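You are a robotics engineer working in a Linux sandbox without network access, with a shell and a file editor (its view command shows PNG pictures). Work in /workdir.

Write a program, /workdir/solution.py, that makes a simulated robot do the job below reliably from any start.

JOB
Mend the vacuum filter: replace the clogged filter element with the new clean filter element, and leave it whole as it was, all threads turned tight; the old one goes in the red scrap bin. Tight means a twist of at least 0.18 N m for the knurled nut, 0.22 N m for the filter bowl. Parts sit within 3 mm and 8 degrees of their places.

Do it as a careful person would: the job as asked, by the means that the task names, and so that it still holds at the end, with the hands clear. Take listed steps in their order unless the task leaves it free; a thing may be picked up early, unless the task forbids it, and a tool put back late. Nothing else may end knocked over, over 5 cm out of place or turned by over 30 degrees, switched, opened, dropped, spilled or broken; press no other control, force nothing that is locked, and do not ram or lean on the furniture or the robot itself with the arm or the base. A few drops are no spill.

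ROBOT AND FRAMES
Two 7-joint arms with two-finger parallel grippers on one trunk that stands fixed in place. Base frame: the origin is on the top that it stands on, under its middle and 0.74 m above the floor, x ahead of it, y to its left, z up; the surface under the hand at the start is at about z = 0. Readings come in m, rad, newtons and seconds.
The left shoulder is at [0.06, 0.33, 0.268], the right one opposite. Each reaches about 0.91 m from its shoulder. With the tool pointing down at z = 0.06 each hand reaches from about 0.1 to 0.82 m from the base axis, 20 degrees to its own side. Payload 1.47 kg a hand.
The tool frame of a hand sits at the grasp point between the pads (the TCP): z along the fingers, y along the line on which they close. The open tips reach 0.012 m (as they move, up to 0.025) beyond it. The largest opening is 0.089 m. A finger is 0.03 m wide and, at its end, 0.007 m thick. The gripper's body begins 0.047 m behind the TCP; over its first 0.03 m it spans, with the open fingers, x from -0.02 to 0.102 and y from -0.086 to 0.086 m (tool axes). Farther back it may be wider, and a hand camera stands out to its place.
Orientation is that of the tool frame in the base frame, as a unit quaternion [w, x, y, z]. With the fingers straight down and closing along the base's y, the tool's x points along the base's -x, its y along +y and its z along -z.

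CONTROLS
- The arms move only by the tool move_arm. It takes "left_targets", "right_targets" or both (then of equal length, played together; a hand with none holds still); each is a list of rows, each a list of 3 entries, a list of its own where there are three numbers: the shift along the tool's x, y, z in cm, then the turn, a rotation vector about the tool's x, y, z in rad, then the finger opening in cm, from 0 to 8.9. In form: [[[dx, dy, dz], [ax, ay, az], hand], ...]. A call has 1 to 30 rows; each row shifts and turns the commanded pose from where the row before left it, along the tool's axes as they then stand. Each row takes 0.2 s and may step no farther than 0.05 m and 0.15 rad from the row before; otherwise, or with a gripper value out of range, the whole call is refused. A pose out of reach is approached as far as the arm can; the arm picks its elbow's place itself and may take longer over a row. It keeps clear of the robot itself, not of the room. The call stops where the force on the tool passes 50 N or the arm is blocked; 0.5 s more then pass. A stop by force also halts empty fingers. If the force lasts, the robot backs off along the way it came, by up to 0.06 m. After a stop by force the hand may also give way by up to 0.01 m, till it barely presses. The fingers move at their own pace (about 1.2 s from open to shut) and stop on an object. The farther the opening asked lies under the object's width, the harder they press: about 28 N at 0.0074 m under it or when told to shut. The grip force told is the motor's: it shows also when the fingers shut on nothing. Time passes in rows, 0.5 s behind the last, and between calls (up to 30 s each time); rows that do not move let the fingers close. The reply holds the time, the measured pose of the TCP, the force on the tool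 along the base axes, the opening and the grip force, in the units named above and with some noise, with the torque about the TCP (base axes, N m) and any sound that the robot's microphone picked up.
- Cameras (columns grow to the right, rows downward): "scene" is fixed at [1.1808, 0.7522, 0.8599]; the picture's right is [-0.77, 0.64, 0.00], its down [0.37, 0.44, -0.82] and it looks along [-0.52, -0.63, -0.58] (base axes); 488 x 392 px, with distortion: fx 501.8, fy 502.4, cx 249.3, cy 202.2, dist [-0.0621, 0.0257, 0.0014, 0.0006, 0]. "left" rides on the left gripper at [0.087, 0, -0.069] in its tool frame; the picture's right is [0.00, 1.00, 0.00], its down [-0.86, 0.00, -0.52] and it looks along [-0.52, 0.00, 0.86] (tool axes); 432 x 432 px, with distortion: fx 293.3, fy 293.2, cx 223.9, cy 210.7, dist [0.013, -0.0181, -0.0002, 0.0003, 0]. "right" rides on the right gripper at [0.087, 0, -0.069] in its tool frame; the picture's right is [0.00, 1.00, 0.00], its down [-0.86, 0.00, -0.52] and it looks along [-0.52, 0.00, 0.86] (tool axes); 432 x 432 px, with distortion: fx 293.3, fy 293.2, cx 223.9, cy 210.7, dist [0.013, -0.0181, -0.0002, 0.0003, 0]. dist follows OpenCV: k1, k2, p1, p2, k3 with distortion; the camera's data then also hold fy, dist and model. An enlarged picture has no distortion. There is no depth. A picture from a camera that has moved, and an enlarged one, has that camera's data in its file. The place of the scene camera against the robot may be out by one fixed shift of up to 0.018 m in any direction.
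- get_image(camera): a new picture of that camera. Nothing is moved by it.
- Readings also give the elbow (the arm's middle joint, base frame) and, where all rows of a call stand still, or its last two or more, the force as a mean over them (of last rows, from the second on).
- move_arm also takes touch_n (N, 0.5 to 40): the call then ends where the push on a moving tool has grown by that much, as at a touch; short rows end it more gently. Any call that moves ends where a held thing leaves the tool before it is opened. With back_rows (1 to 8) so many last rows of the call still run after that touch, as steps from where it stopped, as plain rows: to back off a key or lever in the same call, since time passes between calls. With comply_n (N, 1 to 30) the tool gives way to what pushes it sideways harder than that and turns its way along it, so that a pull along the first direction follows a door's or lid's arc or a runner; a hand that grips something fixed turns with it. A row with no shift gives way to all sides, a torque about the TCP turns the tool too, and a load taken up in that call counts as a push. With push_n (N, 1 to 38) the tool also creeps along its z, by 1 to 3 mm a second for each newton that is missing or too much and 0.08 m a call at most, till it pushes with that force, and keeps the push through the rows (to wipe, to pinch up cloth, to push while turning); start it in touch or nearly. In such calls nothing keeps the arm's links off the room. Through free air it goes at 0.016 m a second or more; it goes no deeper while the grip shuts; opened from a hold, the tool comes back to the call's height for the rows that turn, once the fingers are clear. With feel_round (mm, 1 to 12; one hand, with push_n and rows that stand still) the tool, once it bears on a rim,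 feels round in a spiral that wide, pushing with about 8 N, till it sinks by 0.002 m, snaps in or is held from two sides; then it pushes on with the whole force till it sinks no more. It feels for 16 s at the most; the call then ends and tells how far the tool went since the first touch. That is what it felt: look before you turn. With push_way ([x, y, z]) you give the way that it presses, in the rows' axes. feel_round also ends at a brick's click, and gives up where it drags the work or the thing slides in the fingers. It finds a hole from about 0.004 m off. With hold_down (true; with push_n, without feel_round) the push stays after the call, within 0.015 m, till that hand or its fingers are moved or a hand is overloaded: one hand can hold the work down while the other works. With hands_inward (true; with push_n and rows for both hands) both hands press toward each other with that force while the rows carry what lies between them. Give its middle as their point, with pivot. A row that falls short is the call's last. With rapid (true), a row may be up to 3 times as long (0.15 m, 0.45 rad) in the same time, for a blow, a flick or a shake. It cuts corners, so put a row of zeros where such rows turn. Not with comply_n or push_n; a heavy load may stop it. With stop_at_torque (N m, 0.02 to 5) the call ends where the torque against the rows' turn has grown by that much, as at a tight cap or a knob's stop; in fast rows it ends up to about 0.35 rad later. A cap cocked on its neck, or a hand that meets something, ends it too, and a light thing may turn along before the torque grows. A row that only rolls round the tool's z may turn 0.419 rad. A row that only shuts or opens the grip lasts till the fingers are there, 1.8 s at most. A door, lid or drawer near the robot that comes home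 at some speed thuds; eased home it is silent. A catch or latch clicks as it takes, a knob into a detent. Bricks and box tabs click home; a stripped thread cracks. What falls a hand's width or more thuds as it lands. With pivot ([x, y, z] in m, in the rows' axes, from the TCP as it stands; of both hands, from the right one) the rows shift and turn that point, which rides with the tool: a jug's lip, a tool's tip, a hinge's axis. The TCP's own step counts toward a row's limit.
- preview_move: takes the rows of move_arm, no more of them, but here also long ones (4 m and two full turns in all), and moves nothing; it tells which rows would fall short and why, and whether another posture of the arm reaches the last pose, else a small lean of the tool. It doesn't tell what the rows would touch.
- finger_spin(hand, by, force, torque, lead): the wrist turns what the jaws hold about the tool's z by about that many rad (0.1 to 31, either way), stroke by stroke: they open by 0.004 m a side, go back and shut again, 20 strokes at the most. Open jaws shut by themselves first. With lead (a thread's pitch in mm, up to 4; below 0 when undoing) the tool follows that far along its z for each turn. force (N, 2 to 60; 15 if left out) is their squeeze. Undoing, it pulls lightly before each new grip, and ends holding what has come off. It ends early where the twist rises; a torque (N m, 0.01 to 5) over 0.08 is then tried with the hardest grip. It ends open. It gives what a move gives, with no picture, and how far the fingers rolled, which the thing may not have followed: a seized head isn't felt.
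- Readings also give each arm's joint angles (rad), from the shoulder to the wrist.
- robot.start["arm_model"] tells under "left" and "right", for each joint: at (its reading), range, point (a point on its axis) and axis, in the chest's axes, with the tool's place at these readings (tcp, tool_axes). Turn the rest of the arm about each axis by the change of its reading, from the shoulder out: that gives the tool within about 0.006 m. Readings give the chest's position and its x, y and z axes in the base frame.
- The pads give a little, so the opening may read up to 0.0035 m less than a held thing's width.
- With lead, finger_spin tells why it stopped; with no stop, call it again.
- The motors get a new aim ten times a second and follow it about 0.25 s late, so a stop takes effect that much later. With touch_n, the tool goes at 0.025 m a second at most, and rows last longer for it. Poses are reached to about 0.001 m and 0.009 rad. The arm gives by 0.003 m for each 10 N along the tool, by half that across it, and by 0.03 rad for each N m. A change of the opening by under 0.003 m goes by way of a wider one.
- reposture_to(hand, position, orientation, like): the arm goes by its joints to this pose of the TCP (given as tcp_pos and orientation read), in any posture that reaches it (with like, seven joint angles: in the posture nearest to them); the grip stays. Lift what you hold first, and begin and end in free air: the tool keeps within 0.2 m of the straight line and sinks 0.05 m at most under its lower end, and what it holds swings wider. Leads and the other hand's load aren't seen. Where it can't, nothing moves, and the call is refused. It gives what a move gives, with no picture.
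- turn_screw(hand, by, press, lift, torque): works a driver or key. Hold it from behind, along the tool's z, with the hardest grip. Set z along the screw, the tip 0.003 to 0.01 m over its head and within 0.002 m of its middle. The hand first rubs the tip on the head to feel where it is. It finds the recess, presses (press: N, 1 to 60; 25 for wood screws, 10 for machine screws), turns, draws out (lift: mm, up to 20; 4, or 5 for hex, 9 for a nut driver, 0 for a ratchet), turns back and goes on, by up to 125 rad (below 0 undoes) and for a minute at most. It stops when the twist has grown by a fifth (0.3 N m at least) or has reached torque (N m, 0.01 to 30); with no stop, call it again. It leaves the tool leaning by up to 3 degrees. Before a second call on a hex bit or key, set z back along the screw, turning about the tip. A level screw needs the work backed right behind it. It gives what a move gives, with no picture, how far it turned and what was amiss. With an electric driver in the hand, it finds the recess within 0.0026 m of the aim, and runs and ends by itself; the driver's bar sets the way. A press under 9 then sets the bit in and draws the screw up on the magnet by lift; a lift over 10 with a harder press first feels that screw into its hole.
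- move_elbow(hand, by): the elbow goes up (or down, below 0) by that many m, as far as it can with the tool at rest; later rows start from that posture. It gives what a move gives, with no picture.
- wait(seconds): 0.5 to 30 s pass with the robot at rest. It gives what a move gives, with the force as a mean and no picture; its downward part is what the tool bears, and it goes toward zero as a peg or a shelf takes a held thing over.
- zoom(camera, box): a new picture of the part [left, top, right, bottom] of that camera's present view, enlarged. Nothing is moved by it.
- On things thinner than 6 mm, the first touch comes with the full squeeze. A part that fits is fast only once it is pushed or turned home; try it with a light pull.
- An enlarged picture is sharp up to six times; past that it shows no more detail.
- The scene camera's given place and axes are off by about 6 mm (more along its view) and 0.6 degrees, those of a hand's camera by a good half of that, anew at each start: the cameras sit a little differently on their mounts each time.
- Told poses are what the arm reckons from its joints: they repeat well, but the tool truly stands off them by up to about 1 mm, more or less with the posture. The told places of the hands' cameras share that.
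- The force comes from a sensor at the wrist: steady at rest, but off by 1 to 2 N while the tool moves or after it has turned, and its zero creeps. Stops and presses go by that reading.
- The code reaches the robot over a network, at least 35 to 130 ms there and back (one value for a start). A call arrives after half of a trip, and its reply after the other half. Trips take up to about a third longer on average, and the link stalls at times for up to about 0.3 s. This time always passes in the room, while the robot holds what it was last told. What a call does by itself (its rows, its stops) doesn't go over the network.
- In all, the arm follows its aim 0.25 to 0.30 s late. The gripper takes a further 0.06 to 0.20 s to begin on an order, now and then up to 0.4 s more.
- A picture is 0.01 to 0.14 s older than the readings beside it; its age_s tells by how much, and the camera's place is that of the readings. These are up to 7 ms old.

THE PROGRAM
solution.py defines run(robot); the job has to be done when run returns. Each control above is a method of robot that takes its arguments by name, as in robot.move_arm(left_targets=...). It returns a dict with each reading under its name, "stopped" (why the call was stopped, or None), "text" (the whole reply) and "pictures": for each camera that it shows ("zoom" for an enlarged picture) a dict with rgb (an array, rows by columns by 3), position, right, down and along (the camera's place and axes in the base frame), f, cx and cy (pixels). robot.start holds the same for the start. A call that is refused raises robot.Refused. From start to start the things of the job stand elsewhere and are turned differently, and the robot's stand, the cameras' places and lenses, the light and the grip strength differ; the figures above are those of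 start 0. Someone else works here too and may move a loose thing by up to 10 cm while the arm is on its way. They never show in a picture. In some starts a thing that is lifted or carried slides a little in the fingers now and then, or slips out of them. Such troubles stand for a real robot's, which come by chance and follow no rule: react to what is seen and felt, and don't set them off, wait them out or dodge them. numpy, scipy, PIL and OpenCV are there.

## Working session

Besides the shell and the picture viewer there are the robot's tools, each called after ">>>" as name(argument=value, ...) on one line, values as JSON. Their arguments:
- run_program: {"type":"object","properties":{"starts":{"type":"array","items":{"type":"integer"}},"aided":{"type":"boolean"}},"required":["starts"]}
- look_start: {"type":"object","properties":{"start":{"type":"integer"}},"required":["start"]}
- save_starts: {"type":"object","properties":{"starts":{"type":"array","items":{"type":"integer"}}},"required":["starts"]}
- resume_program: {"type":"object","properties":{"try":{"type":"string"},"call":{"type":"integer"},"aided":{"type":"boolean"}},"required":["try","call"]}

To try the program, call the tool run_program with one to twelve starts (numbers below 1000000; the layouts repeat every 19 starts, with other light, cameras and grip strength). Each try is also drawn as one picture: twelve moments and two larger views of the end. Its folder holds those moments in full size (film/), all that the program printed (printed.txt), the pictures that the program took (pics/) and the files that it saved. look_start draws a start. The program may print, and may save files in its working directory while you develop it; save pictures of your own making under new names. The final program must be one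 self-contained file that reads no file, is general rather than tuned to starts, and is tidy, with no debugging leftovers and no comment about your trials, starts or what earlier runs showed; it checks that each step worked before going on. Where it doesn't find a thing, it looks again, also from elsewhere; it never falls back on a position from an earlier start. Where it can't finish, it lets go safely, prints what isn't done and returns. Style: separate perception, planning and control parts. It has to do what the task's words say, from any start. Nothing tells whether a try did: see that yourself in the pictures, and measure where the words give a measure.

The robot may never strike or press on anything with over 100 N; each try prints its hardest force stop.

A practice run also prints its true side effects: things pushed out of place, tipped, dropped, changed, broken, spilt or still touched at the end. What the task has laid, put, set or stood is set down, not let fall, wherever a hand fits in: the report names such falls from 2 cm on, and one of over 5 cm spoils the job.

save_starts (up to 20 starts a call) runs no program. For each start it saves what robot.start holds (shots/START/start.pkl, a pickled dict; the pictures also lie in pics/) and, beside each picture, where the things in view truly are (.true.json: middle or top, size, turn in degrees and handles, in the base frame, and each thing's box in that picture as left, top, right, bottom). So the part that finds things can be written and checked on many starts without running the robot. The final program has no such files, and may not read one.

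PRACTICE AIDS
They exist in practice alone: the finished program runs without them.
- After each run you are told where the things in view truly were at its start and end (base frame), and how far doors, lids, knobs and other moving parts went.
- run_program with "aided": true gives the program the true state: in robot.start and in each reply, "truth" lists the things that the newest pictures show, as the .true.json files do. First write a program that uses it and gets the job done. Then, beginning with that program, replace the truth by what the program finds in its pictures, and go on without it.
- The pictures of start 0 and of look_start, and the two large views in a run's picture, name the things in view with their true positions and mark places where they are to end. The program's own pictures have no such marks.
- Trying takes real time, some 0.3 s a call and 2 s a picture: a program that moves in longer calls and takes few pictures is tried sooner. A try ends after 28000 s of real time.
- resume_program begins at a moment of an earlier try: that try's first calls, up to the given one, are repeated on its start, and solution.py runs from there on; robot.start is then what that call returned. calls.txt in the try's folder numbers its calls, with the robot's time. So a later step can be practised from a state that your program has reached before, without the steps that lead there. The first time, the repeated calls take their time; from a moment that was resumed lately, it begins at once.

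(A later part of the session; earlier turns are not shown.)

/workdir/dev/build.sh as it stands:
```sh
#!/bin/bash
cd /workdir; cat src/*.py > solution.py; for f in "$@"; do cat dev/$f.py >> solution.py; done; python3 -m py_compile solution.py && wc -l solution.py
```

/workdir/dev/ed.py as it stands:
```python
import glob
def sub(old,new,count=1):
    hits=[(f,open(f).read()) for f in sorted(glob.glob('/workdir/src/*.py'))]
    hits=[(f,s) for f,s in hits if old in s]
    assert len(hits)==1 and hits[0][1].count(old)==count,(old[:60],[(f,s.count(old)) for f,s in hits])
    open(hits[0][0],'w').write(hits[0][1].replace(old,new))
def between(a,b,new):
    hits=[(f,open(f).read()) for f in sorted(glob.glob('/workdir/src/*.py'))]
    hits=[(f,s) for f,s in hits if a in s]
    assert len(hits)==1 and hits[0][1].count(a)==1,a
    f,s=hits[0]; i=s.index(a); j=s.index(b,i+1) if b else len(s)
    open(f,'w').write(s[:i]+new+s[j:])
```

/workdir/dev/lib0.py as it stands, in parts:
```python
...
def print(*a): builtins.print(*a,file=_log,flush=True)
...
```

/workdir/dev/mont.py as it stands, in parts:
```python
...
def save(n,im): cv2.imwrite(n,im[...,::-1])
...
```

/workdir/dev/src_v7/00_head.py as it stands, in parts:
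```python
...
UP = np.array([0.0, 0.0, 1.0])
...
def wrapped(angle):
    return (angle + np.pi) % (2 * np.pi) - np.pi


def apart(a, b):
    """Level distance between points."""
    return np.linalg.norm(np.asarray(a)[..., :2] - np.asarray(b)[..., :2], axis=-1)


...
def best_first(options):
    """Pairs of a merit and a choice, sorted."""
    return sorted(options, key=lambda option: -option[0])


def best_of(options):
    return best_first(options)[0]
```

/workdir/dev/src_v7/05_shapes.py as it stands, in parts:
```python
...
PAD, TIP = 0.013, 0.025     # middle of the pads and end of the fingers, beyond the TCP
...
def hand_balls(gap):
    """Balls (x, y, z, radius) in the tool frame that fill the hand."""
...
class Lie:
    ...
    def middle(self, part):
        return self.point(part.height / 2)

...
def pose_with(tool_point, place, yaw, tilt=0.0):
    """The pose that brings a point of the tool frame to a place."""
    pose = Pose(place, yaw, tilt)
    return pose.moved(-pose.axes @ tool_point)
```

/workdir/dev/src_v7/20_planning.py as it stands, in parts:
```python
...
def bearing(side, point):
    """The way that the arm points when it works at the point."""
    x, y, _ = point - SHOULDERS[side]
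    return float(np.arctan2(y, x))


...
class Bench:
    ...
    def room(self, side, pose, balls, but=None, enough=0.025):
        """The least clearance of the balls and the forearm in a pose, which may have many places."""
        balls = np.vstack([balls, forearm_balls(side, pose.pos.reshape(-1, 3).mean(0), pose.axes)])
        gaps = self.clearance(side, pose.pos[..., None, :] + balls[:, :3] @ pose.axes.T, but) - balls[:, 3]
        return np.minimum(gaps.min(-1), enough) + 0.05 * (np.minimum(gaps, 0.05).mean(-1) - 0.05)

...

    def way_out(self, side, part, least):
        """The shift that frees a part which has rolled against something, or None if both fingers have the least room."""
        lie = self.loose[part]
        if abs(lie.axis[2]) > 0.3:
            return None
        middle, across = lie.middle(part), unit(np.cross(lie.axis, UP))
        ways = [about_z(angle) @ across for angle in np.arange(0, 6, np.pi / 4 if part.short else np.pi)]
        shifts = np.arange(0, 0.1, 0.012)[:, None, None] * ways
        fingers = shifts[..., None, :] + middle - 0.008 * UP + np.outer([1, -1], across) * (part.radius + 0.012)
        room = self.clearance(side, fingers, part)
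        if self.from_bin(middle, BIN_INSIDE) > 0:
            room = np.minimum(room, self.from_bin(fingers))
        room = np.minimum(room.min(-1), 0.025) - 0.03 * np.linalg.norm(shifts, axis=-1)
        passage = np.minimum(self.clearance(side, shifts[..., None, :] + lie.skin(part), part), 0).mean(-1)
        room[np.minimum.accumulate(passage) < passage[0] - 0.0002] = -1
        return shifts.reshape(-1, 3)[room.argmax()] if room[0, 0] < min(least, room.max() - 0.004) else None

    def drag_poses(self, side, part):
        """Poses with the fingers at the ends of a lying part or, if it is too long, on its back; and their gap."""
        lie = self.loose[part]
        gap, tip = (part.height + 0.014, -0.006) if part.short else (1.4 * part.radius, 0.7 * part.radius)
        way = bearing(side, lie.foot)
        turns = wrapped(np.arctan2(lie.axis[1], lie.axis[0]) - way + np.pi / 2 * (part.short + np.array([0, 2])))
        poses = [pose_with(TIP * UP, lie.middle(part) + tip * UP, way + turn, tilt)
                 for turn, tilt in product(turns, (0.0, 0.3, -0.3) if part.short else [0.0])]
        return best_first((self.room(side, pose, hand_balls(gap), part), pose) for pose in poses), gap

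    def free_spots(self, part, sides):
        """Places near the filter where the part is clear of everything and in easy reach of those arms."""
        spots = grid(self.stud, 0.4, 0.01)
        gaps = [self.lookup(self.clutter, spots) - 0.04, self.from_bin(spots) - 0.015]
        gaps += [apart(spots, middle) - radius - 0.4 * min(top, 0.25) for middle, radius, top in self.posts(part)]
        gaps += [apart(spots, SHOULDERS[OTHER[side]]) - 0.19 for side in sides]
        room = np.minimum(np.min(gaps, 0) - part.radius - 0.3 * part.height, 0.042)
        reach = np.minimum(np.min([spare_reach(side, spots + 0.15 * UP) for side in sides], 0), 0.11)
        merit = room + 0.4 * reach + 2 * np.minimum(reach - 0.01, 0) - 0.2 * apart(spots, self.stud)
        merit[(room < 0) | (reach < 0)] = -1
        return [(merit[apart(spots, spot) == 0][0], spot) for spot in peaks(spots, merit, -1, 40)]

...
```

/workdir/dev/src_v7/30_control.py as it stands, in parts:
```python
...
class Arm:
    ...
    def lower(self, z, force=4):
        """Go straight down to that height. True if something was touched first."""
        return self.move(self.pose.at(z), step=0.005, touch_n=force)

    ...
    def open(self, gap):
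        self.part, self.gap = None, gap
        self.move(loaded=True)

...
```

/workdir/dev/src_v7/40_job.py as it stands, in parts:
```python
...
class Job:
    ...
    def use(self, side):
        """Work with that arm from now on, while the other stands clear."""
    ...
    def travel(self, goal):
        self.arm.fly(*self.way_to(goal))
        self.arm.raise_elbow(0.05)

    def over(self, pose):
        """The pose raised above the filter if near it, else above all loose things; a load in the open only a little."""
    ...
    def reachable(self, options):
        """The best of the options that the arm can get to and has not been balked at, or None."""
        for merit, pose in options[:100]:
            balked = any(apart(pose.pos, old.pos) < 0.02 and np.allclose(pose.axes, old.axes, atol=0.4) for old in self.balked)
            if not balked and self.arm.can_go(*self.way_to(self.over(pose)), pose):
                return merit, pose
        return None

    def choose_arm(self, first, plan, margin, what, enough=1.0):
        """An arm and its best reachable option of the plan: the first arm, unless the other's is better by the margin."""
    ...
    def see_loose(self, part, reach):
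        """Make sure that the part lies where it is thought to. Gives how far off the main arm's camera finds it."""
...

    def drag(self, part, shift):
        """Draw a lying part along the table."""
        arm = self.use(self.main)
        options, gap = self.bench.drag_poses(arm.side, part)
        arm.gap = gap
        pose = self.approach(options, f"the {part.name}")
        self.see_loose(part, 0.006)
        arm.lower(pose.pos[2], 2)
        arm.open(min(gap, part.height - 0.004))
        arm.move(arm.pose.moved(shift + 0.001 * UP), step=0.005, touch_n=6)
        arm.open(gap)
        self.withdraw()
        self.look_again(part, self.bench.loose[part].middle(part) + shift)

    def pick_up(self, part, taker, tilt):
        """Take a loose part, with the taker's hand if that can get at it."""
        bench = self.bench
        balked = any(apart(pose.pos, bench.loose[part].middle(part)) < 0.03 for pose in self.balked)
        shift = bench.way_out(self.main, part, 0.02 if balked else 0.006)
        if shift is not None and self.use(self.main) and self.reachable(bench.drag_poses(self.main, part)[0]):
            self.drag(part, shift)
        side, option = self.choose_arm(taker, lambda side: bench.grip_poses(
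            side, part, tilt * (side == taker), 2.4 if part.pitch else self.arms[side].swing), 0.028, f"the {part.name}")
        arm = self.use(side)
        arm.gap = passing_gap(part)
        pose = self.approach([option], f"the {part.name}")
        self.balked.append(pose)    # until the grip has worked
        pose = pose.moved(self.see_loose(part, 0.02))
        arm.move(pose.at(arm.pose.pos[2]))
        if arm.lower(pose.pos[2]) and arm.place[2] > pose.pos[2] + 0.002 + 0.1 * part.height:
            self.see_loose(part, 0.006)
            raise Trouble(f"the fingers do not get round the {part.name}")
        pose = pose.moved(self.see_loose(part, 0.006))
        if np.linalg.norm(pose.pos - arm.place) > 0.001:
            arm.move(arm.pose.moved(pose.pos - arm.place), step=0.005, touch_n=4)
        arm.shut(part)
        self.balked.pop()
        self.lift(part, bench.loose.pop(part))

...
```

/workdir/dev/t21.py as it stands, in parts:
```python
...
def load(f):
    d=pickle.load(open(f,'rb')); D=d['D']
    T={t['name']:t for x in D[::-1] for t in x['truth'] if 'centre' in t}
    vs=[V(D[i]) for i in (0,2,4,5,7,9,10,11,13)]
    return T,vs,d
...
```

>>> run_program(starts=[342,343,344,345,346,347,348,349,350])

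```text
start 342: the program ran to its end; ended at 641 s after 415 calls; force stops 0; side effects: none; picture: runs/050_start342/film.png
truly, at the start (base frame, m): clean filter element middle [0.459, -0.031, 0.028], turned 105.0 degrees; baffle cap middle [0.58, -0.04, 0.1], turned 180.0 degrees; knurled nut middle [0.58, -0.04, 0.114], turned 180.0 degrees; filter bowl middle [0.58, -0.04, 0.088], turned 180.0 degrees; clogged filter element middle [0.58, -0.04, 0.07], turned -180.0 degrees; red scrap bin top [0.705, 0.075, 0.003], turned 162.0 degrees; leaflet middle [0.621, -0.278, 0.133], turned -173.0 degrees
truly, at the end (base frame, m): clean filter element middle [0.58, -0.04, 0.07], turned 111.0 degrees; baffle cap middle [0.58, -0.04, 0.1], turned -179.0 degrees; knurled nut middle [0.58, -0.04, 0.114], turned -92.0 degrees; filter bowl middle [0.58, -0.04, 0.088], turned -46.0 degrees; clogged filter element middle [0.702, 0.069, 0.031], turned 57.0 degrees; red scrap bin top [0.705, 0.075, 0.003], turned 162.0 degrees; red scrap bin middle [0.709, 0.088, 0.038], turned 162.0 degrees; leaflet middle [0.621, -0.278, 0.133], turned -173.0 degrees
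The element is changed, nut and bowl are tight, and the old element is in the bin.

start 343: the program ran to its end; ended at 561 s after 332 calls; force stops 0; side effects: none; picture: runs/050_start343/film.png
truly, at the start (base frame, m): clean filter element middle [0.527, 0.042, 0.028], turned -81.0 degrees; baffle cap middle [0.58, -0.04, 0.1], turned 180.0 degrees; knurled nut middle [0.58, -0.04, 0.114], turned 180.0 degrees; filter bowl middle [0.58, -0.04, 0.088], turned 180.0 degrees; clogged filter element middle [0.58, -0.04, 0.07], turned -180.0 degrees; red scrap bin top [0.726, -0.014, 0.003], turned -163.0 degrees; leaflet middle [0.691, -0.272, 0.133], turned -162.0 degrees
truly, at the end (base frame, m): clean filter element middle [0.58, -0.04, 0.07], turned -83.0 degrees; baffle cap middle [0.58, -0.04, 0.1], turned -160.0 degrees; knurled nut middle [0.58, -0.04, 0.114], turned 26.0 degrees; filter bowl middle [0.58, -0.04, 0.088], turned -50.0 degrees; clogged filter element middle [0.727, -0.027, 0.031], turned 85.0 degrees; red scrap bin top [0.726, -0.014, 0.003], turned -163.0 degrees; red scrap bin middle [0.722, -0.002, 0.038], turned -163.0 degrees; leaflet middle [0.691, -0.272, 0.133], turned -162.0 degrees
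The element is changed, nut and bowl are tight, and the old element is in the bin.

start 344: the program ran to its end; ended at 590 s after 347 calls; force stops 0; side effects: none; picture: runs/050_start344/film.png
truly, at the start (base frame, m): clean filter element middle [0.191, -0.025, 0.028], turned 159.0 degrees; baffle cap middle [0.29, 0.18, 0.1], turned -90.0 degrees; knurled nut middle [0.29, 0.18, 0.114], turned -90.0 degrees; filter bowl middle [0.29, 0.18, 0.088], turned -90.0 degrees; clogged filter element middle [0.29, 0.18, 0.07], turned -90.0 degrees; red scrap bin top [0.301, 0.442, 0.003], turned -91.0 degrees; leaflet middle [0.561, 0.056, 0.133], turned -95.0 degrees; red scrap bin middle [0.288, 0.443, 0.038], turned -91.0 degrees
truly, at the end (base frame, m): clean filter element middle [0.29, 0.18, 0.07], turned -166.0 degrees; baffle cap middle [0.29, 0.18, 0.1], turned -176.0 degrees; knurled nut middle [0.29, 0.18, 0.114], turned 105.0 degrees; filter bowl middle [0.29, 0.18, 0.088], turned 45.0 degrees; leaflet middle [0.561, 0.056, 0.133], turned -95.0 degrees; red scrap bin middle [0.288, 0.443, 0.038], turned -91.0 degrees
The element is changed, nut and bowl are tight, and the old element is in the bin.

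start 345: the program ran to its end; ended at 586 s after 357 calls; force stops 0; side effects: none; picture: runs/050_start345/film.png
truly, at the start (base frame, m): clean filter element middle [0.163, -0.254, 0.028], turned -131.0 degrees; baffle cap middle [0.29, -0.07, 0.1], turned -90.0 degrees; knurled nut middle [0.29, -0.07, 0.114], turned -90.0 degrees; filter bowl middle [0.29, -0.07, 0.088], turned -90.0 degrees; clogged filter element middle [0.29, -0.07, 0.07], turned -90.0 degrees; leaflet middle [0.546, 0.027, 0.133], turned -109.0 degrees; red scrap bin middle [0.227, 0.222, 0.038], turned -117.0 degrees
truly, at the end (base frame, m): clean filter element middle [0.29, -0.07, 0.07], turned -118.0 degrees; baffle cap middle [0.29, -0.07, 0.1], turned -91.0 degrees; knurled nut middle [0.29, -0.07, 0.114], turned 82.0 degrees; filter bowl middle [0.29, -0.07, 0.088], turned 54.0 degrees; clogged filter element middle [0.242, 0.211, 0.031], turned 157.0 degrees; red scrap bin top [0.238, 0.216, 0.003], turned -117.0 degrees; leaflet middle [0.546, 0.027, 0.133], turned -109.0 degrees; red scrap bin middle [0.227, 0.222, 0.038], turned -117.0 degrees
The element is changed, nut and bowl are tight, and the old element is in the bin.

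start 346: the program ran to its end; ended at 707 s after 428 calls; force stops 0; side effects: none; picture: runs/050_start346/film.png
truly, at the start (base frame, m): clean filter element middle [0.244, -0.21, 0.028], turned -163.0 degrees; baffle cap middle [0.29, 0.03, 0.1], turned -90.0 degrees; knurled nut middle [0.29, 0.03, 0.114], turned -90.0 degrees; filter bowl middle [0.29, 0.03, 0.088], turned -90.0 degrees; clogged filter element middle [0.29, 0.03, 0.07], turned -90.0 degrees; leaflet middle [0.522, 0.07, 0.133], turned -100.0 degrees; red scrap bin middle [0.192, 0.195, 0.038], turned -99.0 degrees
truly, at the end (base frame, m): clean filter element middle [0.29, 0.03, 0.07], turned -139.0 degrees; baffle cap middle [0.29, 0.03, 0.1], turned -90.0 degrees; knurled nut middle [0.29, 0.03, 0.114], turned 116.0 degrees; filter bowl middle [0.29, 0.03, 0.088], turned 63.0 degrees; clogged filter element middle [0.21, 0.19, 0.031], turned -129.0 degrees; red scrap bin top [0.205, 0.193, 0.003], turned -99.0 degrees; leaflet middle [0.522, 0.07, 0.133], turned -100.0 degrees; red scrap bin middle [0.192, 0.195, 0.038], turned -99.0 degrees
The element is changed, nut and bowl are tight, and the old element is in the bin.

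start 347: the program ran to its end; ended at 791 s after 420 calls; force stops 0; side effects: none; picture: runs/050_start347/film.png
truly, at the start (base frame, m): clean filter element middle [0.519, -0.107, 0.028], turned 29.0 degrees; baffle cap middle [0.39, -0.07, 0.1], turned -90.0 degrees; knurled nut middle [0.39, -0.07, 0.114], turned -90.0 degrees; filter bowl middle [0.39, -0.07, 0.088], turned -90.0 degrees; clogged filter element middle [0.39, -0.07, 0.07], turned -90.0 degrees; red scrap bin middle [0.227, 0.071, 0.038], turned -62.0 degrees; leaflet middle [0.679, 0.005, 0.133], turned -83.0 degrees
truly, at the end (base frame, m): clean filter element middle [0.39, -0.07, 0.07], turned 40.0 degrees; baffle cap middle [0.39, -0.07, 0.1], turned -108.0 degrees; knurled nut middle [0.39, -0.07, 0.114], turned 117.0 degrees; filter bowl middle [0.39, -0.07, 0.088], turned 59.0 degrees; clogged filter element middle [0.269, 0.072, 0.031], turned -132.0 degrees; red scrap bin top [0.239, 0.077, 0.003], turned -62.0 degrees; red scrap bin middle [0.227, 0.071, 0.038], turned -62.0 degrees; leaflet middle [0.679, 0.005, 0.133], turned -83.0 degrees
The element is changed, nut and bowl are tight, and the old element is in the bin.

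start 348: the program ran to its end; ended at 634 s after 365 calls; force stops 0; side effects: none; picture: runs/050_start348/film.png
truly, at the start (base frame, m): clean filter element middle [0.441, 0.005, 0.028], turned 81.0 degrees; baffle cap middle [0.58, -0.04, 0.1], turned 180.0 degrees; knurled nut middle [0.58, -0.04, 0.114], turned 180.0 degrees; filter bowl middle [0.58, -0.04, 0.088], turned 180.0 degrees; clogged filter element middle [0.58, -0.04, 0.07], turned -180.0 degrees; red scrap bin top [0.809, -0.001, 0.003], turned -149.0 degrees
truly, at the end (base frame, m): clean filter element middle [0.58, -0.04, 0.07], turned 95.0 degrees; baffle cap middle [0.58, -0.041, 0.1], turned 180.0 degrees; knurled nut middle [0.58, -0.04, 0.114], turned 0.0 degrees; filter bowl middle [0.58, -0.04, 0.088], turned -46.0 degrees; clogged filter element middle [0.82, -0.003, 0.031], turned -156.0 degrees; red scrap bin top [0.809, -0.001, 0.003], turned -149.0 degrees; leaflet middle [0.703, -0.243, 0.133], turned 171.0 degrees; red scrap bin middle [0.803, 0.01, 0.038], turned -149.0 degrees
The element is changed, nut and bowl are tight, and the old element is in the bin.

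start 349: the program ran to its end; ended at 687 s after 396 calls; force stops 0; side effects: none; picture: runs/050_start349/film.png
truly, at the start (base frame, m): clean filter element middle [0.031, -0.082, 0.028], turned 27.0 degrees; baffle cap middle [0.14, 0.08, 0.1], turned -90.0 degrees; knurled nut middle [0.14, 0.08, 0.114], turned -90.0 degrees; filter bowl middle [0.14, 0.08, 0.088], turned -90.0 degrees; clogged filter element middle [0.14, 0.08, 0.07], turned -90.0 degrees; leaflet middle [0.39, 0.2, 0.133], turned -96.0 degrees
truly, at the end (base frame, m): clean filter element middle [0.14, 0.08, 0.07], turned 9.0 degrees; baffle cap middle [0.141, 0.08, 0.1], turned -89.0 degrees; knurled nut middle [0.14, 0.08, 0.114], turned 122.0 degrees; filter bowl middle [0.14, 0.08, 0.088], turned 51.0 degrees; clogged filter element middle [0.029, 0.203, 0.031], turned -144.0 degrees; red scrap bin top [0.021, 0.201, 0.003], turned -82.0 degrees; red scrap bin middle [0.008, 0.199, 0.038], turned -82.0 degrees; leaflet middle [0.39, 0.2, 0.133], turned -96.0 degrees
The element is changed, nut and bowl are tight, and the old element is in the bin.

start 350: the program ran to its end; ended at 548 s after 342 calls; force stops 0; side effects: none; picture: runs/050_start350/film.png
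truly, at the start (base frame, m): clean filter element middle [0.192, -0.132, 0.028], turned -73.0 degrees; baffle cap middle [0.24, -0.02, 0.1], turned -90.0 degrees; knurled nut middle [0.24, -0.02, 0.114], turned -90.0 degrees; filter bowl middle [0.24, -0.02, 0.088], turned -90.0 degrees; clogged filter element middle [0.24, -0.02, 0.07], turned -90.0 degrees; red scrap bin top [0.236, 0.164, 0.003], turned -112.0 degrees; leaflet middle [0.471, -0.116, 0.133], turned -88.0 degrees; red scrap bin middle [0.224, 0.169, 0.038], turned -112.0 degrees
truly, at the end (base frame, m): clean filter element middle [0.24, -0.02, 0.07], turned -70.0 degrees; baffle cap middle [0.24, -0.02, 0.1], turned -73.0 degrees; knurled nut middle [0.24, -0.02, 0.114], turned 107.0 degrees; filter bowl middle [0.24, -0.02, 0.088], turned 57.0 degrees; clogged filter element middle [0.24, 0.161, 0.031], turned 168.0 degrees; red scrap bin top [0.236, 0.164, 0.003], turned -112.0 degrees; leaflet middle [0.471, -0.116, 0.133], turned -88.0 degrees; red scrap bin middle [0.224, 0.169, 0.038], turned -112.0 degrees
The element is changed, nut and bowl are tight, and the old element is in the bin.
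```

>>> run_program(starts=[351,352,353,354,355,356,357,358,359,360])

```text
start 351: the program ran to its end; ended at 527 s after 322 calls; force stops 0; side effects: none; picture: runs/051_start351/film.png
truly, at the start (base frame, m): clean filter element middle [0.12, -0.118, 0.028], turned 5.0 degrees; baffle cap middle [0.226, -0.042, 0.1], turned -135.0 degrees; knurled nut middle [0.226, -0.042, 0.114], turned -135.0 degrees; filter bowl middle [0.226, -0.042, 0.088], turned -135.0 degrees; clogged filter element middle [0.226, -0.042, 0.07], turned -135.0 degrees; red scrap bin top [0.353, 0.044, 0.003], turned -174.0 degrees; leaflet middle [0.393, -0.265, 0.133], turned -143.0 degrees; red scrap bin middle [0.351, 0.057, 0.038], turned -174.0 degrees
truly, at the end (base frame, m): clean filter element middle [0.226, -0.042, 0.07], turned 172.0 degrees; baffle cap middle [0.226, -0.043, 0.1], turned 17.0 degrees; knurled nut middle [0.226, -0.042, 0.114], turned 77.0 degrees; filter bowl middle [0.226, -0.042, 0.088], turned 10.0 degrees; clogged filter element middle [0.356, 0.035, 0.031], turned 155.0 degrees; red scrap bin top [0.353, 0.044, 0.003], turned -174.0 degrees; red scrap bin middle [0.351, 0.057, 0.038], turned -174.0 degrees; leaflet middle [0.393, -0.265, 0.133], turned -143.0 degrees
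The element is changed, nut and bowl are tight, and the old element is in the bin.

start 352: the program ran to its end; ended at 538 s after 351 calls; force stops 0; side effects: none; picture: runs/051_start352/film.png
truly, at the start (base frame, m): clean filter element middle [0.24, -0.178, 0.028], turned 14.0 degrees; baffle cap middle [0.29, -0.07, 0.1], turned -90.0 degrees; knurled nut middle [0.29, -0.07, 0.114], turned -90.0 degrees; filter bowl middle [0.29, -0.07, 0.088], turned -90.0 degrees; clogged filter element middle [0.29, -0.07, 0.07], turned -90.0 degrees; red scrap bin middle [0.215, 0.152, 0.038], turned -90.0 degrees; leaflet middle [0.52, -0.075, 0.133], turned -108.0 degrees
truly, at the end (base frame, m): clean filter element middle [0.29, -0.07, 0.07], turned 23.0 degrees; baffle cap middle [0.289, -0.07, 0.1], turned -90.0 degrees; knurled nut middle [0.29, -0.07, 0.114], turned 111.0 degrees; filter bowl middle [0.29, -0.07, 0.088], turned 55.0 degrees; clogged filter element middle [0.237, 0.153, 0.031], turned 167.0 degrees; red scrap bin top [0.228, 0.152, 0.003], turned -90.0 degrees; leaflet middle [0.52, -0.075, 0.133], turned -108.0 degrees; red scrap bin middle [0.215, 0.152, 0.038], turned -90.0 degrees
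The element is changed, nut and bowl are tight, and the old element is in the bin.

start 353: the program ran to its end; ended at 539 s after 336 calls; force stops 0; side effects: none; picture: runs/051_start353/film.png
truly, at the start (base frame, m): clean filter element middle [0.1, -0.097, 0.028], turned -174.0 degrees; baffle cap middle [0.297, 0.028, 0.1], turned -135.0 degrees; knurled nut middle [0.297, 0.028, 0.114], turned -135.0 degrees; filter bowl middle [0.297, 0.028, 0.088], turned -135.0 degrees; clogged filter element middle [0.297, 0.028, 0.07], turned -135.0 degrees; red scrap bin top [0.432, 0.267, 0.003], turned -164.0 degrees; leaflet middle [0.445, -0.168, 0.133], turned -115.0 degrees; red scrap bin middle [0.428, 0.28, 0.038], turned -164.0 degrees
truly, at the end (base frame, m): clean filter element middle [0.297, 0.028, 0.07], turned -141.0 degrees; baffle cap middle [0.297, 0.028, 0.1], turned -151.0 degrees; knurled nut middle [0.297, 0.028, 0.114], turned 64.0 degrees; filter bowl middle [0.297, 0.028, 0.088], turned -8.0 degrees; clogged filter element middle [0.432, 0.258, 0.031], turned -178.0 degrees; red scrap bin top [0.432, 0.267, 0.003], turned -164.0 degrees; leaflet middle [0.445, -0.168, 0.133], turned -115.0 degrees; red scrap bin middle [0.428, 0.28, 0.038], turned -164.0 degrees
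The element is changed, nut and bowl are tight, and the old element is in the bin.

start 354: the program ran to its end; ended at 520 s after 337 calls; force stops 0; side effects: none; picture: runs/051_start354/film.png
truly, at the start (base frame, m): clean filter element middle [0.351, -0.197, 0.028], turned 36.0 degrees; baffle cap middle [0.39, 0.03, 0.1], turned -90.0 degrees; knurled nut middle [0.39, 0.03, 0.114], turned -90.0 degrees; filter bowl middle [0.39, 0.03, 0.088], turned -90.0 degrees; clogged filter element middle [0.39, 0.03, 0.07], turned -90.0 degrees; red scrap bin top [0.263, 0.193, 0.003], turned -128.0 degrees; red scrap bin middle [0.253, 0.201, 0.038], turned -128.0 degrees
truly, at the end (base frame, m): clean filter element middle [0.39, 0.03, 0.07], turned 22.0 degrees; baffle cap middle [0.39, 0.03, 0.1], turned -114.0 degrees; knurled nut middle [0.39, 0.03, 0.114], turned 114.0 degrees; filter bowl middle [0.39, 0.03, 0.088], turned 41.0 degrees; clogged filter element middle [0.271, 0.188, 0.031], turned 144.0 degrees; red scrap bin top [0.263, 0.193, 0.003], turned -128.0 degrees; red scrap bin middle [0.253, 0.201, 0.038], turned -128.0 degrees; leaflet middle [0.698, 0.007, 0.133], turned -87.0 degrees
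The element is changed, nut and bowl are tight, and the old element is in the bin.

start 355: the program ran to its end; ended at 505 s after 311 calls; force stops 0; side effects: none; picture: runs/051_start355/film.png
truly, at the start (base frame, m): clean filter element middle [0.471, -0.062, 0.028], turned -112.0 degrees; baffle cap middle [0.58, -0.04, 0.1], turned 180.0 degrees; knurled nut middle [0.58, -0.04, 0.114], turned 180.0 degrees; filter bowl middle [0.58, -0.04, 0.088], turned 180.0 degrees; clogged filter element middle [0.58, -0.04, 0.07], turned -180.0 degrees; red scrap bin top [0.749, 0.053, 0.003], turned -159.0 degrees; leaflet middle [0.538, -0.303, 0.133], turned -174.0 degrees
truly, at the end (base frame, m): clean filter element middle [0.58, -0.04, 0.07], turned -104.0 degrees; baffle cap middle [0.58, -0.04, 0.1], turned -177.0 degrees; knurled nut middle [0.58, -0.04, 0.114], turned 26.0 degrees; filter bowl middle [0.58, -0.04, 0.088], turned -48.0 degrees; clogged filter element middle [0.751, 0.049, 0.031], turned 91.0 degrees; red scrap bin top [0.749, 0.053, 0.003], turned -159.0 degrees; red scrap bin middle [0.744, 0.066, 0.038], turned -159.0 degrees; leaflet middle [0.538, -0.303, 0.133], turned -174.0 degrees
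The element is changed, nut and bowl are tight, and the old element is in the bin.

start 356: the program ran to its end; ended at 536 s after 316 calls; force stops 0; side effects: none; picture: runs/051_start356/film.png
truly, at the start (base frame, m): clean filter element middle [0.402, -0.211, 0.028], turned 16.0 degrees; baffle cap middle [0.39, -0.07, 0.1], turned -90.0 degrees; knurled nut middle [0.39, -0.07, 0.114], turned -90.0 degrees; filter bowl middle [0.39, -0.07, 0.088], turned -90.0 degrees; clogged filter element middle [0.39, -0.07, 0.07], turned -90.0 degrees; red scrap bin top [0.268, 0.176, 0.003], turned -93.0 degrees; leaflet middle [0.594, -0.022, 0.133], turned -94.0 degrees; red scrap bin middle [0.255, 0.177, 0.038], turned -93.0 degrees
truly, at the end (base frame, m): clean filter element middle [0.39, -0.07, 0.07], turned -15.0 degrees; baffle cap middle [0.39, -0.07, 0.1], turned -147.0 degrees; knurled nut middle [0.39, -0.07, 0.114], turned 121.0 degrees; filter bowl middle [0.39, -0.07, 0.088], turned 58.0 degrees; clogged filter element middle [0.277, 0.171, 0.031], turned 174.0 degrees; red scrap bin top [0.268, 0.176, 0.003], turned -93.0 degrees; leaflet middle [0.594, -0.022, 0.133], turned -94.0 degrees; red scrap bin middle [0.255, 0.177, 0.038], turned -93.0 degrees
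The element is changed, nut and bowl are tight, and the old element is in the bin.

start 357: the program ran to its end; ended at 568 s after 348 calls; force stops 0; side effects: none; picture: runs/051_start357/film.png
truly, at the start (base frame, m): clean filter element middle [0.204, -0.167, 0.028], turned 8.0 degrees; baffle cap middle [0.24, -0.02, 0.1], turned -90.0 degrees; knurled nut middle [0.24, -0.02, 0.114], turned -90.0 degrees; filter bowl middle [0.24, -0.02, 0.088], turned -90.0 degrees; clogged filter element middle [0.24, -0.02, 0.07], turned -90.0 degrees; leaflet middle [0.537, 0.0, 0.133], turned -98.0 degrees; red scrap bin middle [0.173, 0.17, 0.038], turned -87.0 degrees
truly, at the end (base frame, m): clean filter element middle [0.24, -0.02, 0.07], turned 14.0 degrees; baffle cap middle [0.24, -0.02, 0.1], turned -89.0 degrees; knurled nut middle [0.24, -0.02, 0.114], turned 103.0 degrees; filter bowl middle [0.24, -0.02, 0.088], turned 69.0 degrees; clogged filter element middle [0.19, 0.162, 0.031], turned 150.0 degrees; red scrap bin top [0.186, 0.17, 0.003], turned -87.0 degrees; red scrap bin middle [0.173, 0.17, 0.038], turned -87.0 degrees; leaflet middle [0.537, 0.0, 0.133], turned -98.0 degrees
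The element is changed, nut and bowl are tight, and the old element is in the bin.

start 358: the program ran to its end; ended at 531 s after 332 calls; force stops 0; side effects: none; picture: runs/051_start358/film.png
truly, at the start (base frame, m): clean filter element middle [0.481, -0.087, 0.028], turned 172.0 degrees; baffle cap middle [0.58, -0.04, 0.1], turned 180.0 degrees; knurled nut middle [0.58, -0.04, 0.114], turned 180.0 degrees; filter bowl middle [0.58, -0.04, 0.088], turned 180.0 degrees; clogged filter element middle [0.58, -0.04, 0.07], turned -180.0 degrees; leaflet middle [0.636, -0.286, 0.133], turned -164.0 degrees
truly, at the end (base frame, m): clean filter element middle [0.58, -0.04, 0.07], turned -178.0 degrees; baffle cap middle [0.58, -0.04, 0.1], turned -166.0 degrees; knurled nut middle [0.58, -0.04, 0.114], turned 12.0 degrees; filter bowl middle [0.58, -0.04, 0.088], turned -44.0 degrees; clogged filter element middle [0.754, 0.06, 0.031], turned 91.0 degrees; red scrap bin middle [0.746, 0.077, 0.038], turned -159.0 degrees; leaflet middle [0.636, -0.286, 0.133], turned -164.0 degrees
The element is changed, nut and bowl are tight, and the old element is in the bin.

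start 359: the program ran to its end; ended at 661 s after 432 calls; force stops 0; side effects: none; picture: runs/051_start359/film.png
truly, at the start (base frame, m): clean filter element middle [0.392, -0.205, 0.028], turned 96.0 degrees; baffle cap middle [0.39, -0.07, 0.1], turned -90.0 degrees; knurled nut middle [0.39, -0.07, 0.114], turned -90.0 degrees; filter bowl middle [0.39, -0.07, 0.088], turned -90.0 degrees; clogged filter element middle [0.39, -0.07, 0.07], turned -90.0 degrees; red scrap bin top [0.33, 0.196, 0.003], turned -56.0 degrees; red scrap bin middle [0.319, 0.189, 0.038], turned -56.0 degrees; leaflet middle [0.676, -0.112, 0.133], turned -99.0 degrees
truly, at the end (base frame, m): clean filter element middle [0.39, -0.07, 0.07], turned 118.0 degrees; baffle cap middle [0.39, -0.07, 0.1], turned -87.0 degrees; knurled nut middle [0.39, -0.07, 0.114], turned 123.0 degrees; filter bowl middle [0.39, -0.07, 0.088], turned 57.0 degrees; clogged filter element middle [0.335, 0.196, 0.031], turned 4.0 degrees; red scrap bin top [0.33, 0.196, 0.003], turned -56.0 degrees; leaflet middle [0.676, -0.112, 0.133], turned -99.0 degrees; red scrap bin middle [0.319, 0.189, 0.038], turned -56.0 degrees
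The element is changed, nut and bowl are tight, and the old element is in the bin.

start 360: the program ran to its end; ended at 572 s after 365 calls; force stops 0; side effects: none; picture: runs/051_start360/film.png
truly, at the start (base frame, m): clean filter element middle [0.47, -0.062, 0.028], turned -159.0 degrees; baffle cap middle [0.58, -0.04, 0.1], turned 180.0 degrees; knurled nut middle [0.58, -0.04, 0.114], turned 180.0 degrees; filter bowl middle [0.58, -0.04, 0.088], turned 180.0 degrees; clogged filter element middle [0.58, -0.04, 0.07], turned -180.0 degrees; red scrap bin top [0.861, 0.05, 0.003], turned 163.0 degrees; leaflet middle [0.629, -0.257, 0.133], turned -169.0 degrees
truly, at the end (base frame, m): clean filter element middle [0.47, -0.062, 0.028], turned -159.0 degrees; baffle cap middle [0.58, 0.11, 0.006], turned -167.0 degrees; knurled nut middle [0.681, 0.075, 0.013], turned -34.0 degrees; filter bowl middle [0.45, 0.08, 0.046], turned -42.0 degrees; clogged filter element middle [0.77, -0.116, 0.017], turned 93.0 degrees; red scrap bin top [0.863, 0.05, 0.003], turned 164.0 degrees; leaflet middle [0.63, -0.264, 0.133], turned -170.0 degrees; red scrap bin middle [0.866, 0.062, 0.038], turned 164.0 degrees
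Stopped because the fingers do not get round the clogged element. Not done: put the clogged element in the bin; fit the clean element; fit the baffle cap; fit the knurled nut; fit the filter bowl; take the hand away.
```

View /workdir/runs/051_start360/film.png

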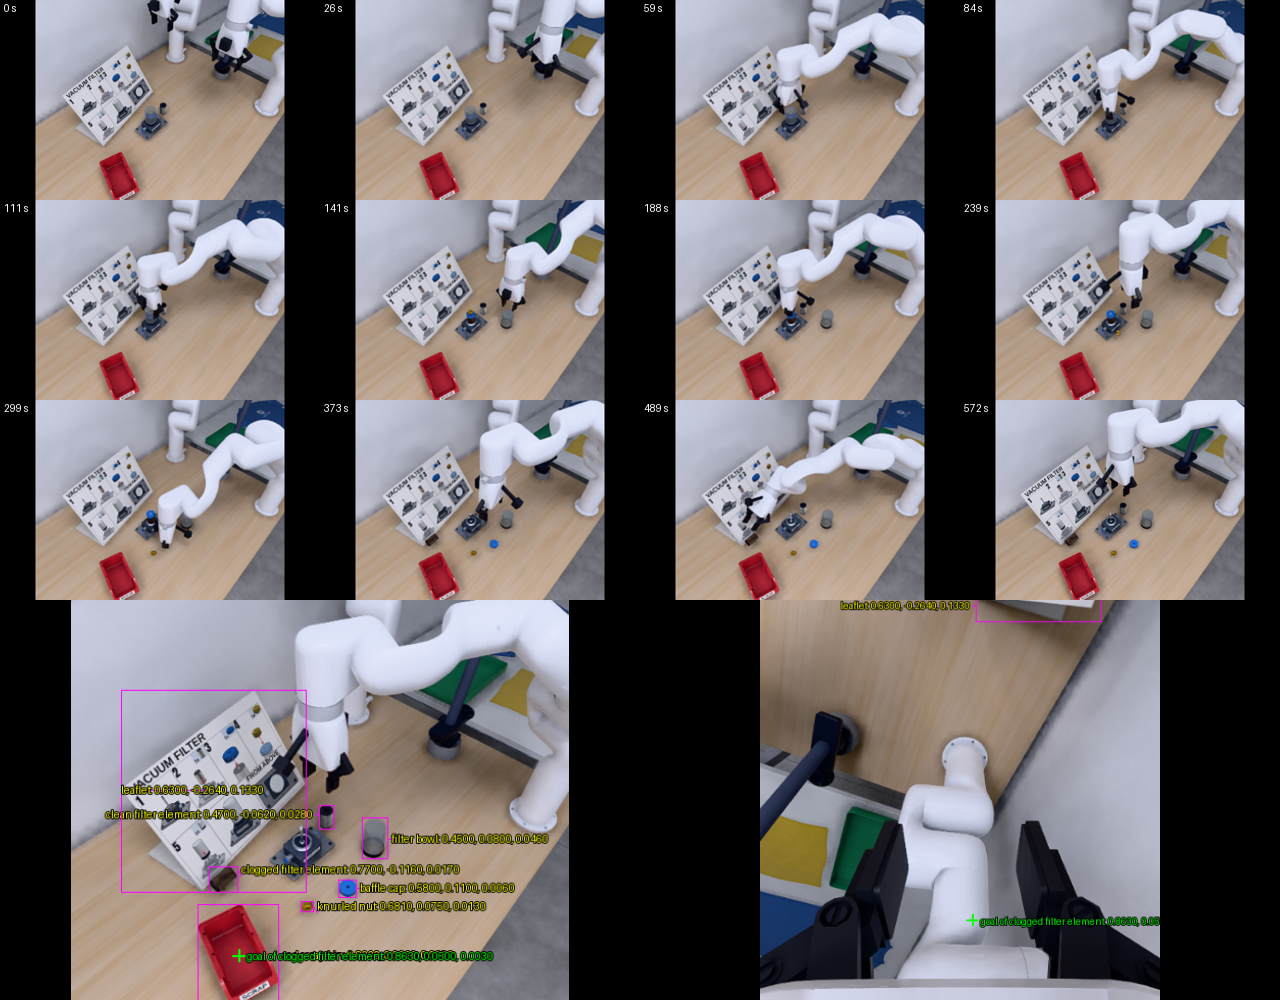

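View /workdir/runs/050_start344/film.png

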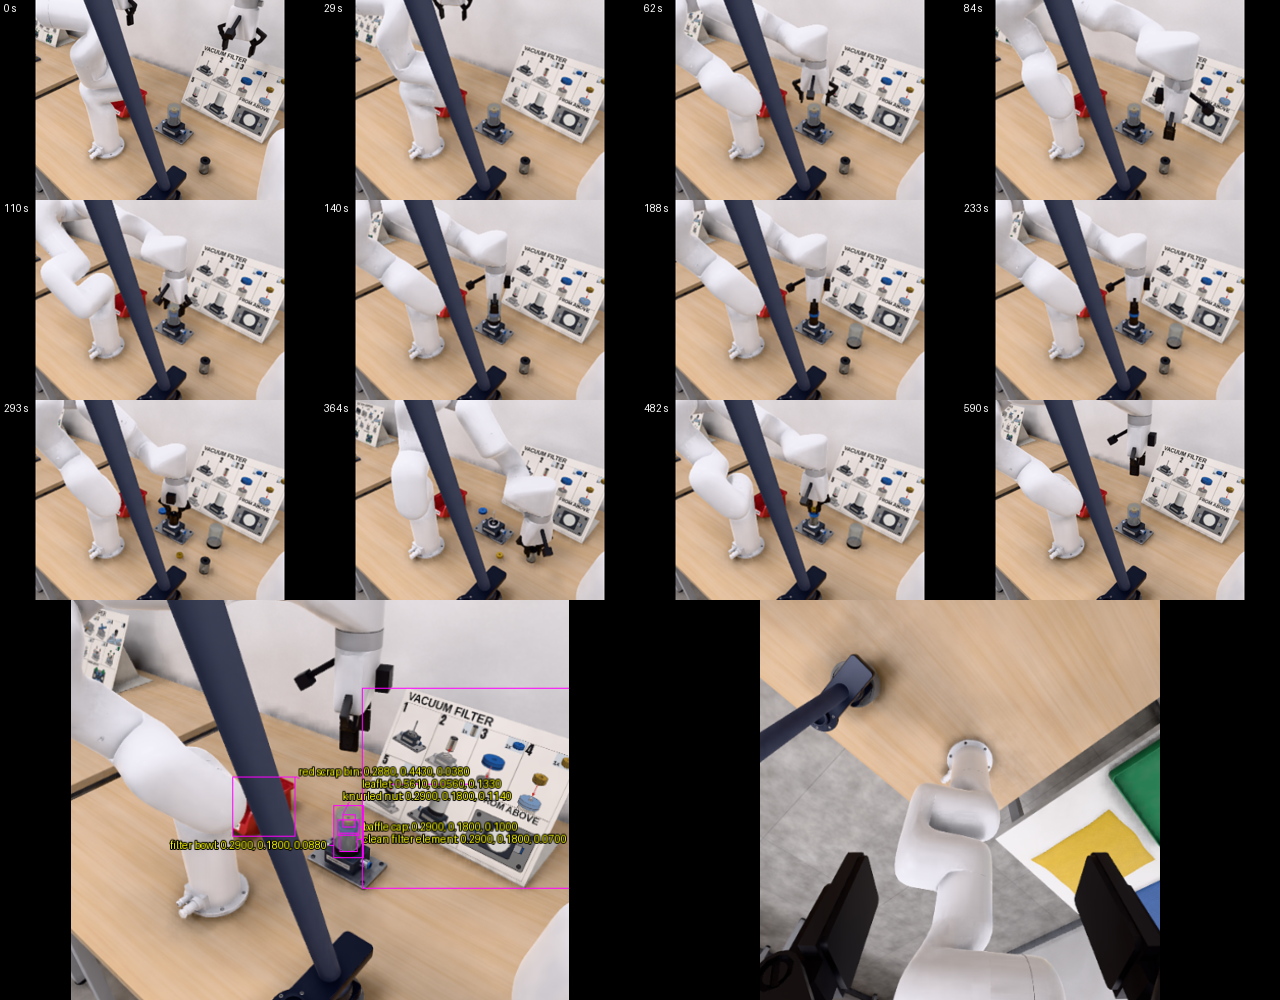

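```bash
cd /workdir && cp solution.py dev/final_v7.py; ls runs/051_start360; ls runs/051_start360/pics | tail -4; sed -n 145,160p runs/051_start360/calls.txt | cut -c1-150 | tr '\n' ';'; cat runs/051_start360/pics/$(ls runs/051_start360/pics | grep json | tail -1) | head -c 500
```

```text
calls.txt
film
film.png
pics
printed.txt
solution.py
405_zoom.json
405_zoom.png
408_zoom.json
408_zoom.png
145 248.4 s zoom;146 251.7 s reposture_to;147 251.8 s zoom;148 252.7 s preview_move;149 252.8 s preview_move;150 254.3 s move_arm;151 256.4 s reposture_to;152 257.9 s move_arm;153 258.0 s zoom;154 264.0 s move_arm;155 265.9 s move_arm;156 269.3 s move_arm;157 270.6 s move_arm;158 271.9 s move_arm;159 273.8 s move_arm;160 275.9 s reposture_to;{"position": [0.7769, -0.1162, 0.1542], "right": [0.0151, -0.9999, 0.004], "down": [-0.9877, -0.0155, -0.156], "along": [0.156, -0.0016, -0.9878], "f": 700.9, "cx": 202.6, "cy": 54.2, "age_s": 0.047}
```

```bash
cd /workdir && python3 - <<'E'
import glob,json,numpy as np
from PIL import Image,ImageDraw
def pics(run): return [(f,json.load(open(f))) for f in sorted(glob.glob(f'runs/{run}/pics/*.json'))]
sel=[f for f,j in pics('050_start344') if 'left' in f and j['position'][1]>.33 and int(f.split('/')[-1][:3])>100][-1:]
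for f,j in pics('051_start360'):
    n=int(f.split('/')[-1][:3])
    if n>200 and 'zoom' in f:
        r,d,a=(np.array(j[k]) for k in('right','down','along')); x=-.86*d-.52*a; z=-.52*d+.86*a; p=np.array(j['position'])-.087*x+.069*z
        if p[2]<.1: print(n,np.round(p*1e3),'yaw',round(np.arctan2(r[0],-r[1]),2),'tilt',round(np.arctan2(x[2],-z[2]),2)); sel.append(f)
W=Image.new('RGB',(1500,600))
for i,f in enumerate(sel[:10]):
    m=Image.open(f[:-4]+'png').resize((300,300)); ImageDraw.Draw(m).text((3,3),f[9:],fill=(0,255,0)); W.paste(m,(300*(i%5),300*(i//5)))
W.save('/tmp/m.png')
E
awk '$2>315 && $2<345' runs/051_start360/calls.txt | tr '\n' ';'
```

```text
209 [600.  81.  32.] yaw 2.09 tilt -0.0
234 [580. 110.  46.] yaw 1.7 tilt 0.0
297 [ 752. -113.   53.] yaw -3.13 tilt -0.6
333 [ 759. -116.   54.] yaw 0.01 tilt 0.25
352 [ 746. -116.   54.] yaw 0.01 tilt 0.97
380 [ 754. -116.   48.] yaw 0.02 tilt 0.7
408 [ 755. -117.   45.] yaw 0.02 tilt 0.7
187 317.9 s reposture_to;188 318.1 s zoom;189 319.0 s preview_move;190 322.2 s move_arm;191 322.3 s zoom;192 324.5 s move_arm;193 326.0 s move_arm;194 327.3 s move_arm;195 328.3 s move_arm;196 329.3 s preview_move;197 332.6 s move_arm;198 332.8 s zoom;199 335.6 s move_arm;200 336.9 s move_arm;201 338.2 s move_arm;202 338.6 s preview_move;203 338.9 s preview_move;204 342.0 s move_arm;205 342.1 s zoom;
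```

View /tmp/m.png

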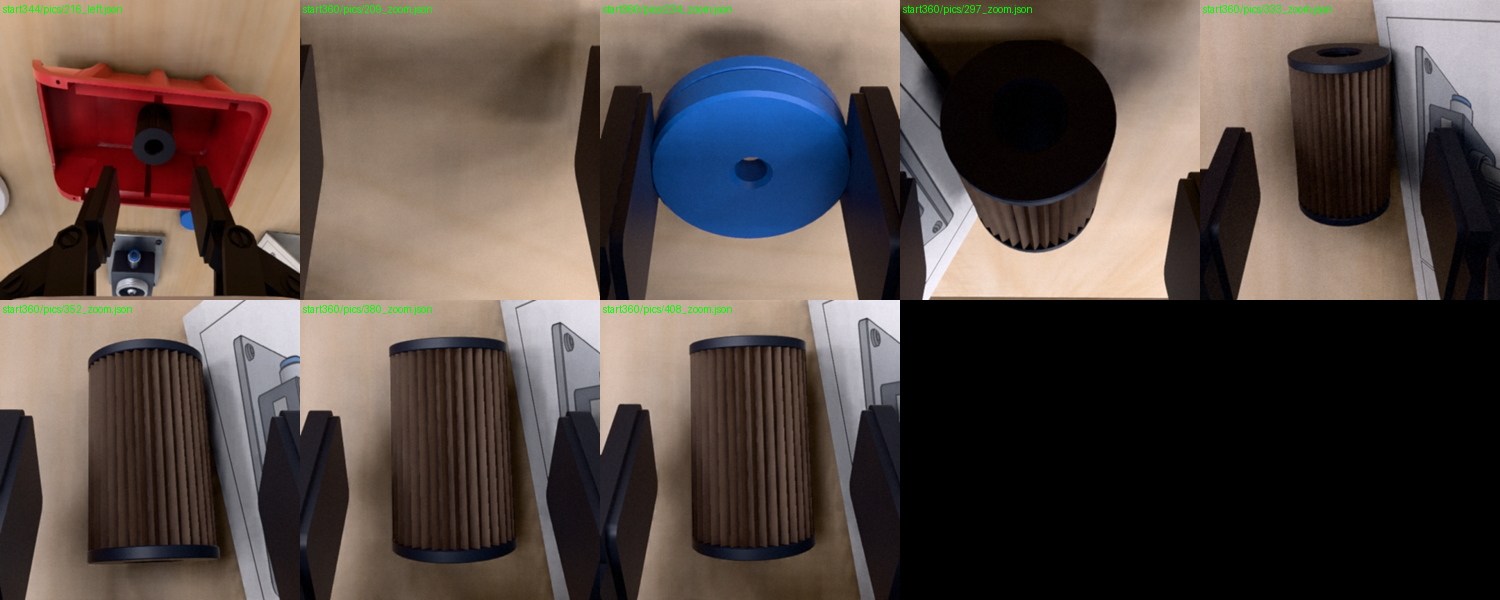

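```bash
cd /workdir/dev && cat > e50.py <<'E'
from ed import *
sub('def way_out(self, side, part, least):','def way_out(self, side, part, least, by_ends):')
sub('np.pi / 4 if part.short else np.pi)]','np.pi / 4 if by_ends else np.pi)]')
between('    def drag_poses(self, side, part):','    def free_spots','''    def drag_poses(self, side, part, by_ends):
        """Poses with the fingers at the ends of a lying part, or else astride its back; and their gap."""
        lie = self.loose[part]
        gap, tip = (part.height + 0.014, -0.007) if by_ends else (1.4 * part.radius, 0.7 * part.radius)
        way = bearing(side, lie.foot)
        turns = wrapped(np.arctan2(lie.axis[1], lie.axis[0]) - way + np.pi / 2 * (by_ends + np.array([0, 2])))
        poses = [pose_with(np.array([-0.015 * np.sign(tilt), 0, TIP]), lie.middle(part) + tip * UP, way + turn, tilt)
                 for turn, tilt in product(turns, (0.0, 0.3, -0.3, 0.6, -0.6))]
        return best_first((self.room(side, pose, hand_balls(gap), part) + 0.01 * (by_ends - abs(pose.tilt)), pose)
                          for pose in poses), gap

''')
between('    def drag(self, part, shift):','        self.see_loose(part, 0.006)\n        arm.lower(pose.pos[2], 2)','''    def drag(self, part, pose, gap, shift):
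        """Draw a lying part along the table."""
        arm = self.arm
        arm.gap = gap
        self.travel(self.over(pose))
''')
between('    def pick_up(self, part, taker, tilt):','        side, option = self.choose_arm(taker','''    def make_room(self, part):
        """Drag a loose part into the open if the fingers cannot get round it where it lies."""
        bench, plans = self.bench, []
        balked = any(apart(pose.pos, bench.loose[part].middle(part)) < 0.035 for pose in self.balked)
        for by_ends in {False, part.short}:
            shift = bench.way_out(self.main, part, 0.02 if balked else 0.006, by_ends)
            options, gap = bench.drag_poses(self.main, part, by_ends)
            option = shift is not None and self.use(self.main) and self.reachable(options)
            if option:
                merit, pose = option
                plans.append((merit, (pose, gap, shift)))
        if plans:
            self.drag(part, *best_of(plans)[1])

    def pick_up(self, part, taker, tilt):
        """Take a loose part, with the taker's hand if that can get at it."""
        bench = self.bench
        self.make_room(part)
''')
E
python3 e50.py; ./build.sh wrap; awk '$1>=236 && $1<=256' ../runs/051_start360/calls.txt | tr '\n' ';'; ls ../runs/051_start360/pics | grep png | sed -n '58,72p' | tr '\n' ' '
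```

```text
1902 solution.py
236 396.1 s zoom;237 401.4 s reposture_to;238 401.5 s zoom;239 408.2 s move_arm;240 408.3 s zoom;241 413.6 s reposture_to;242 413.8 s zoom;243 414.7 s preview_move;244 414.9 s preview_move;245 415.2 s preview_move;246 415.3 s preview_move;247 415.5 s preview_move;248 415.8 s preview_move;249 416.0 s preview_move;250 416.4 s preview_move;251 416.7 s preview_move;252 422.9 s reposture_to;253 427.6 s move_arm;254 427.7 s zoom;255 428.7 s move_arm;256 433.0 s move_arm;241_zoom.png 254_left.png 256_left.png 259_left.png 261_zoom.png 263_zoom.png 265_zoom.png 267_zoom.png 269_zoom.png 271_zoom.png 272_zoom.png 275_zoom.png 277_zoom.png 279_zoom.png 281_zoom.png 
```

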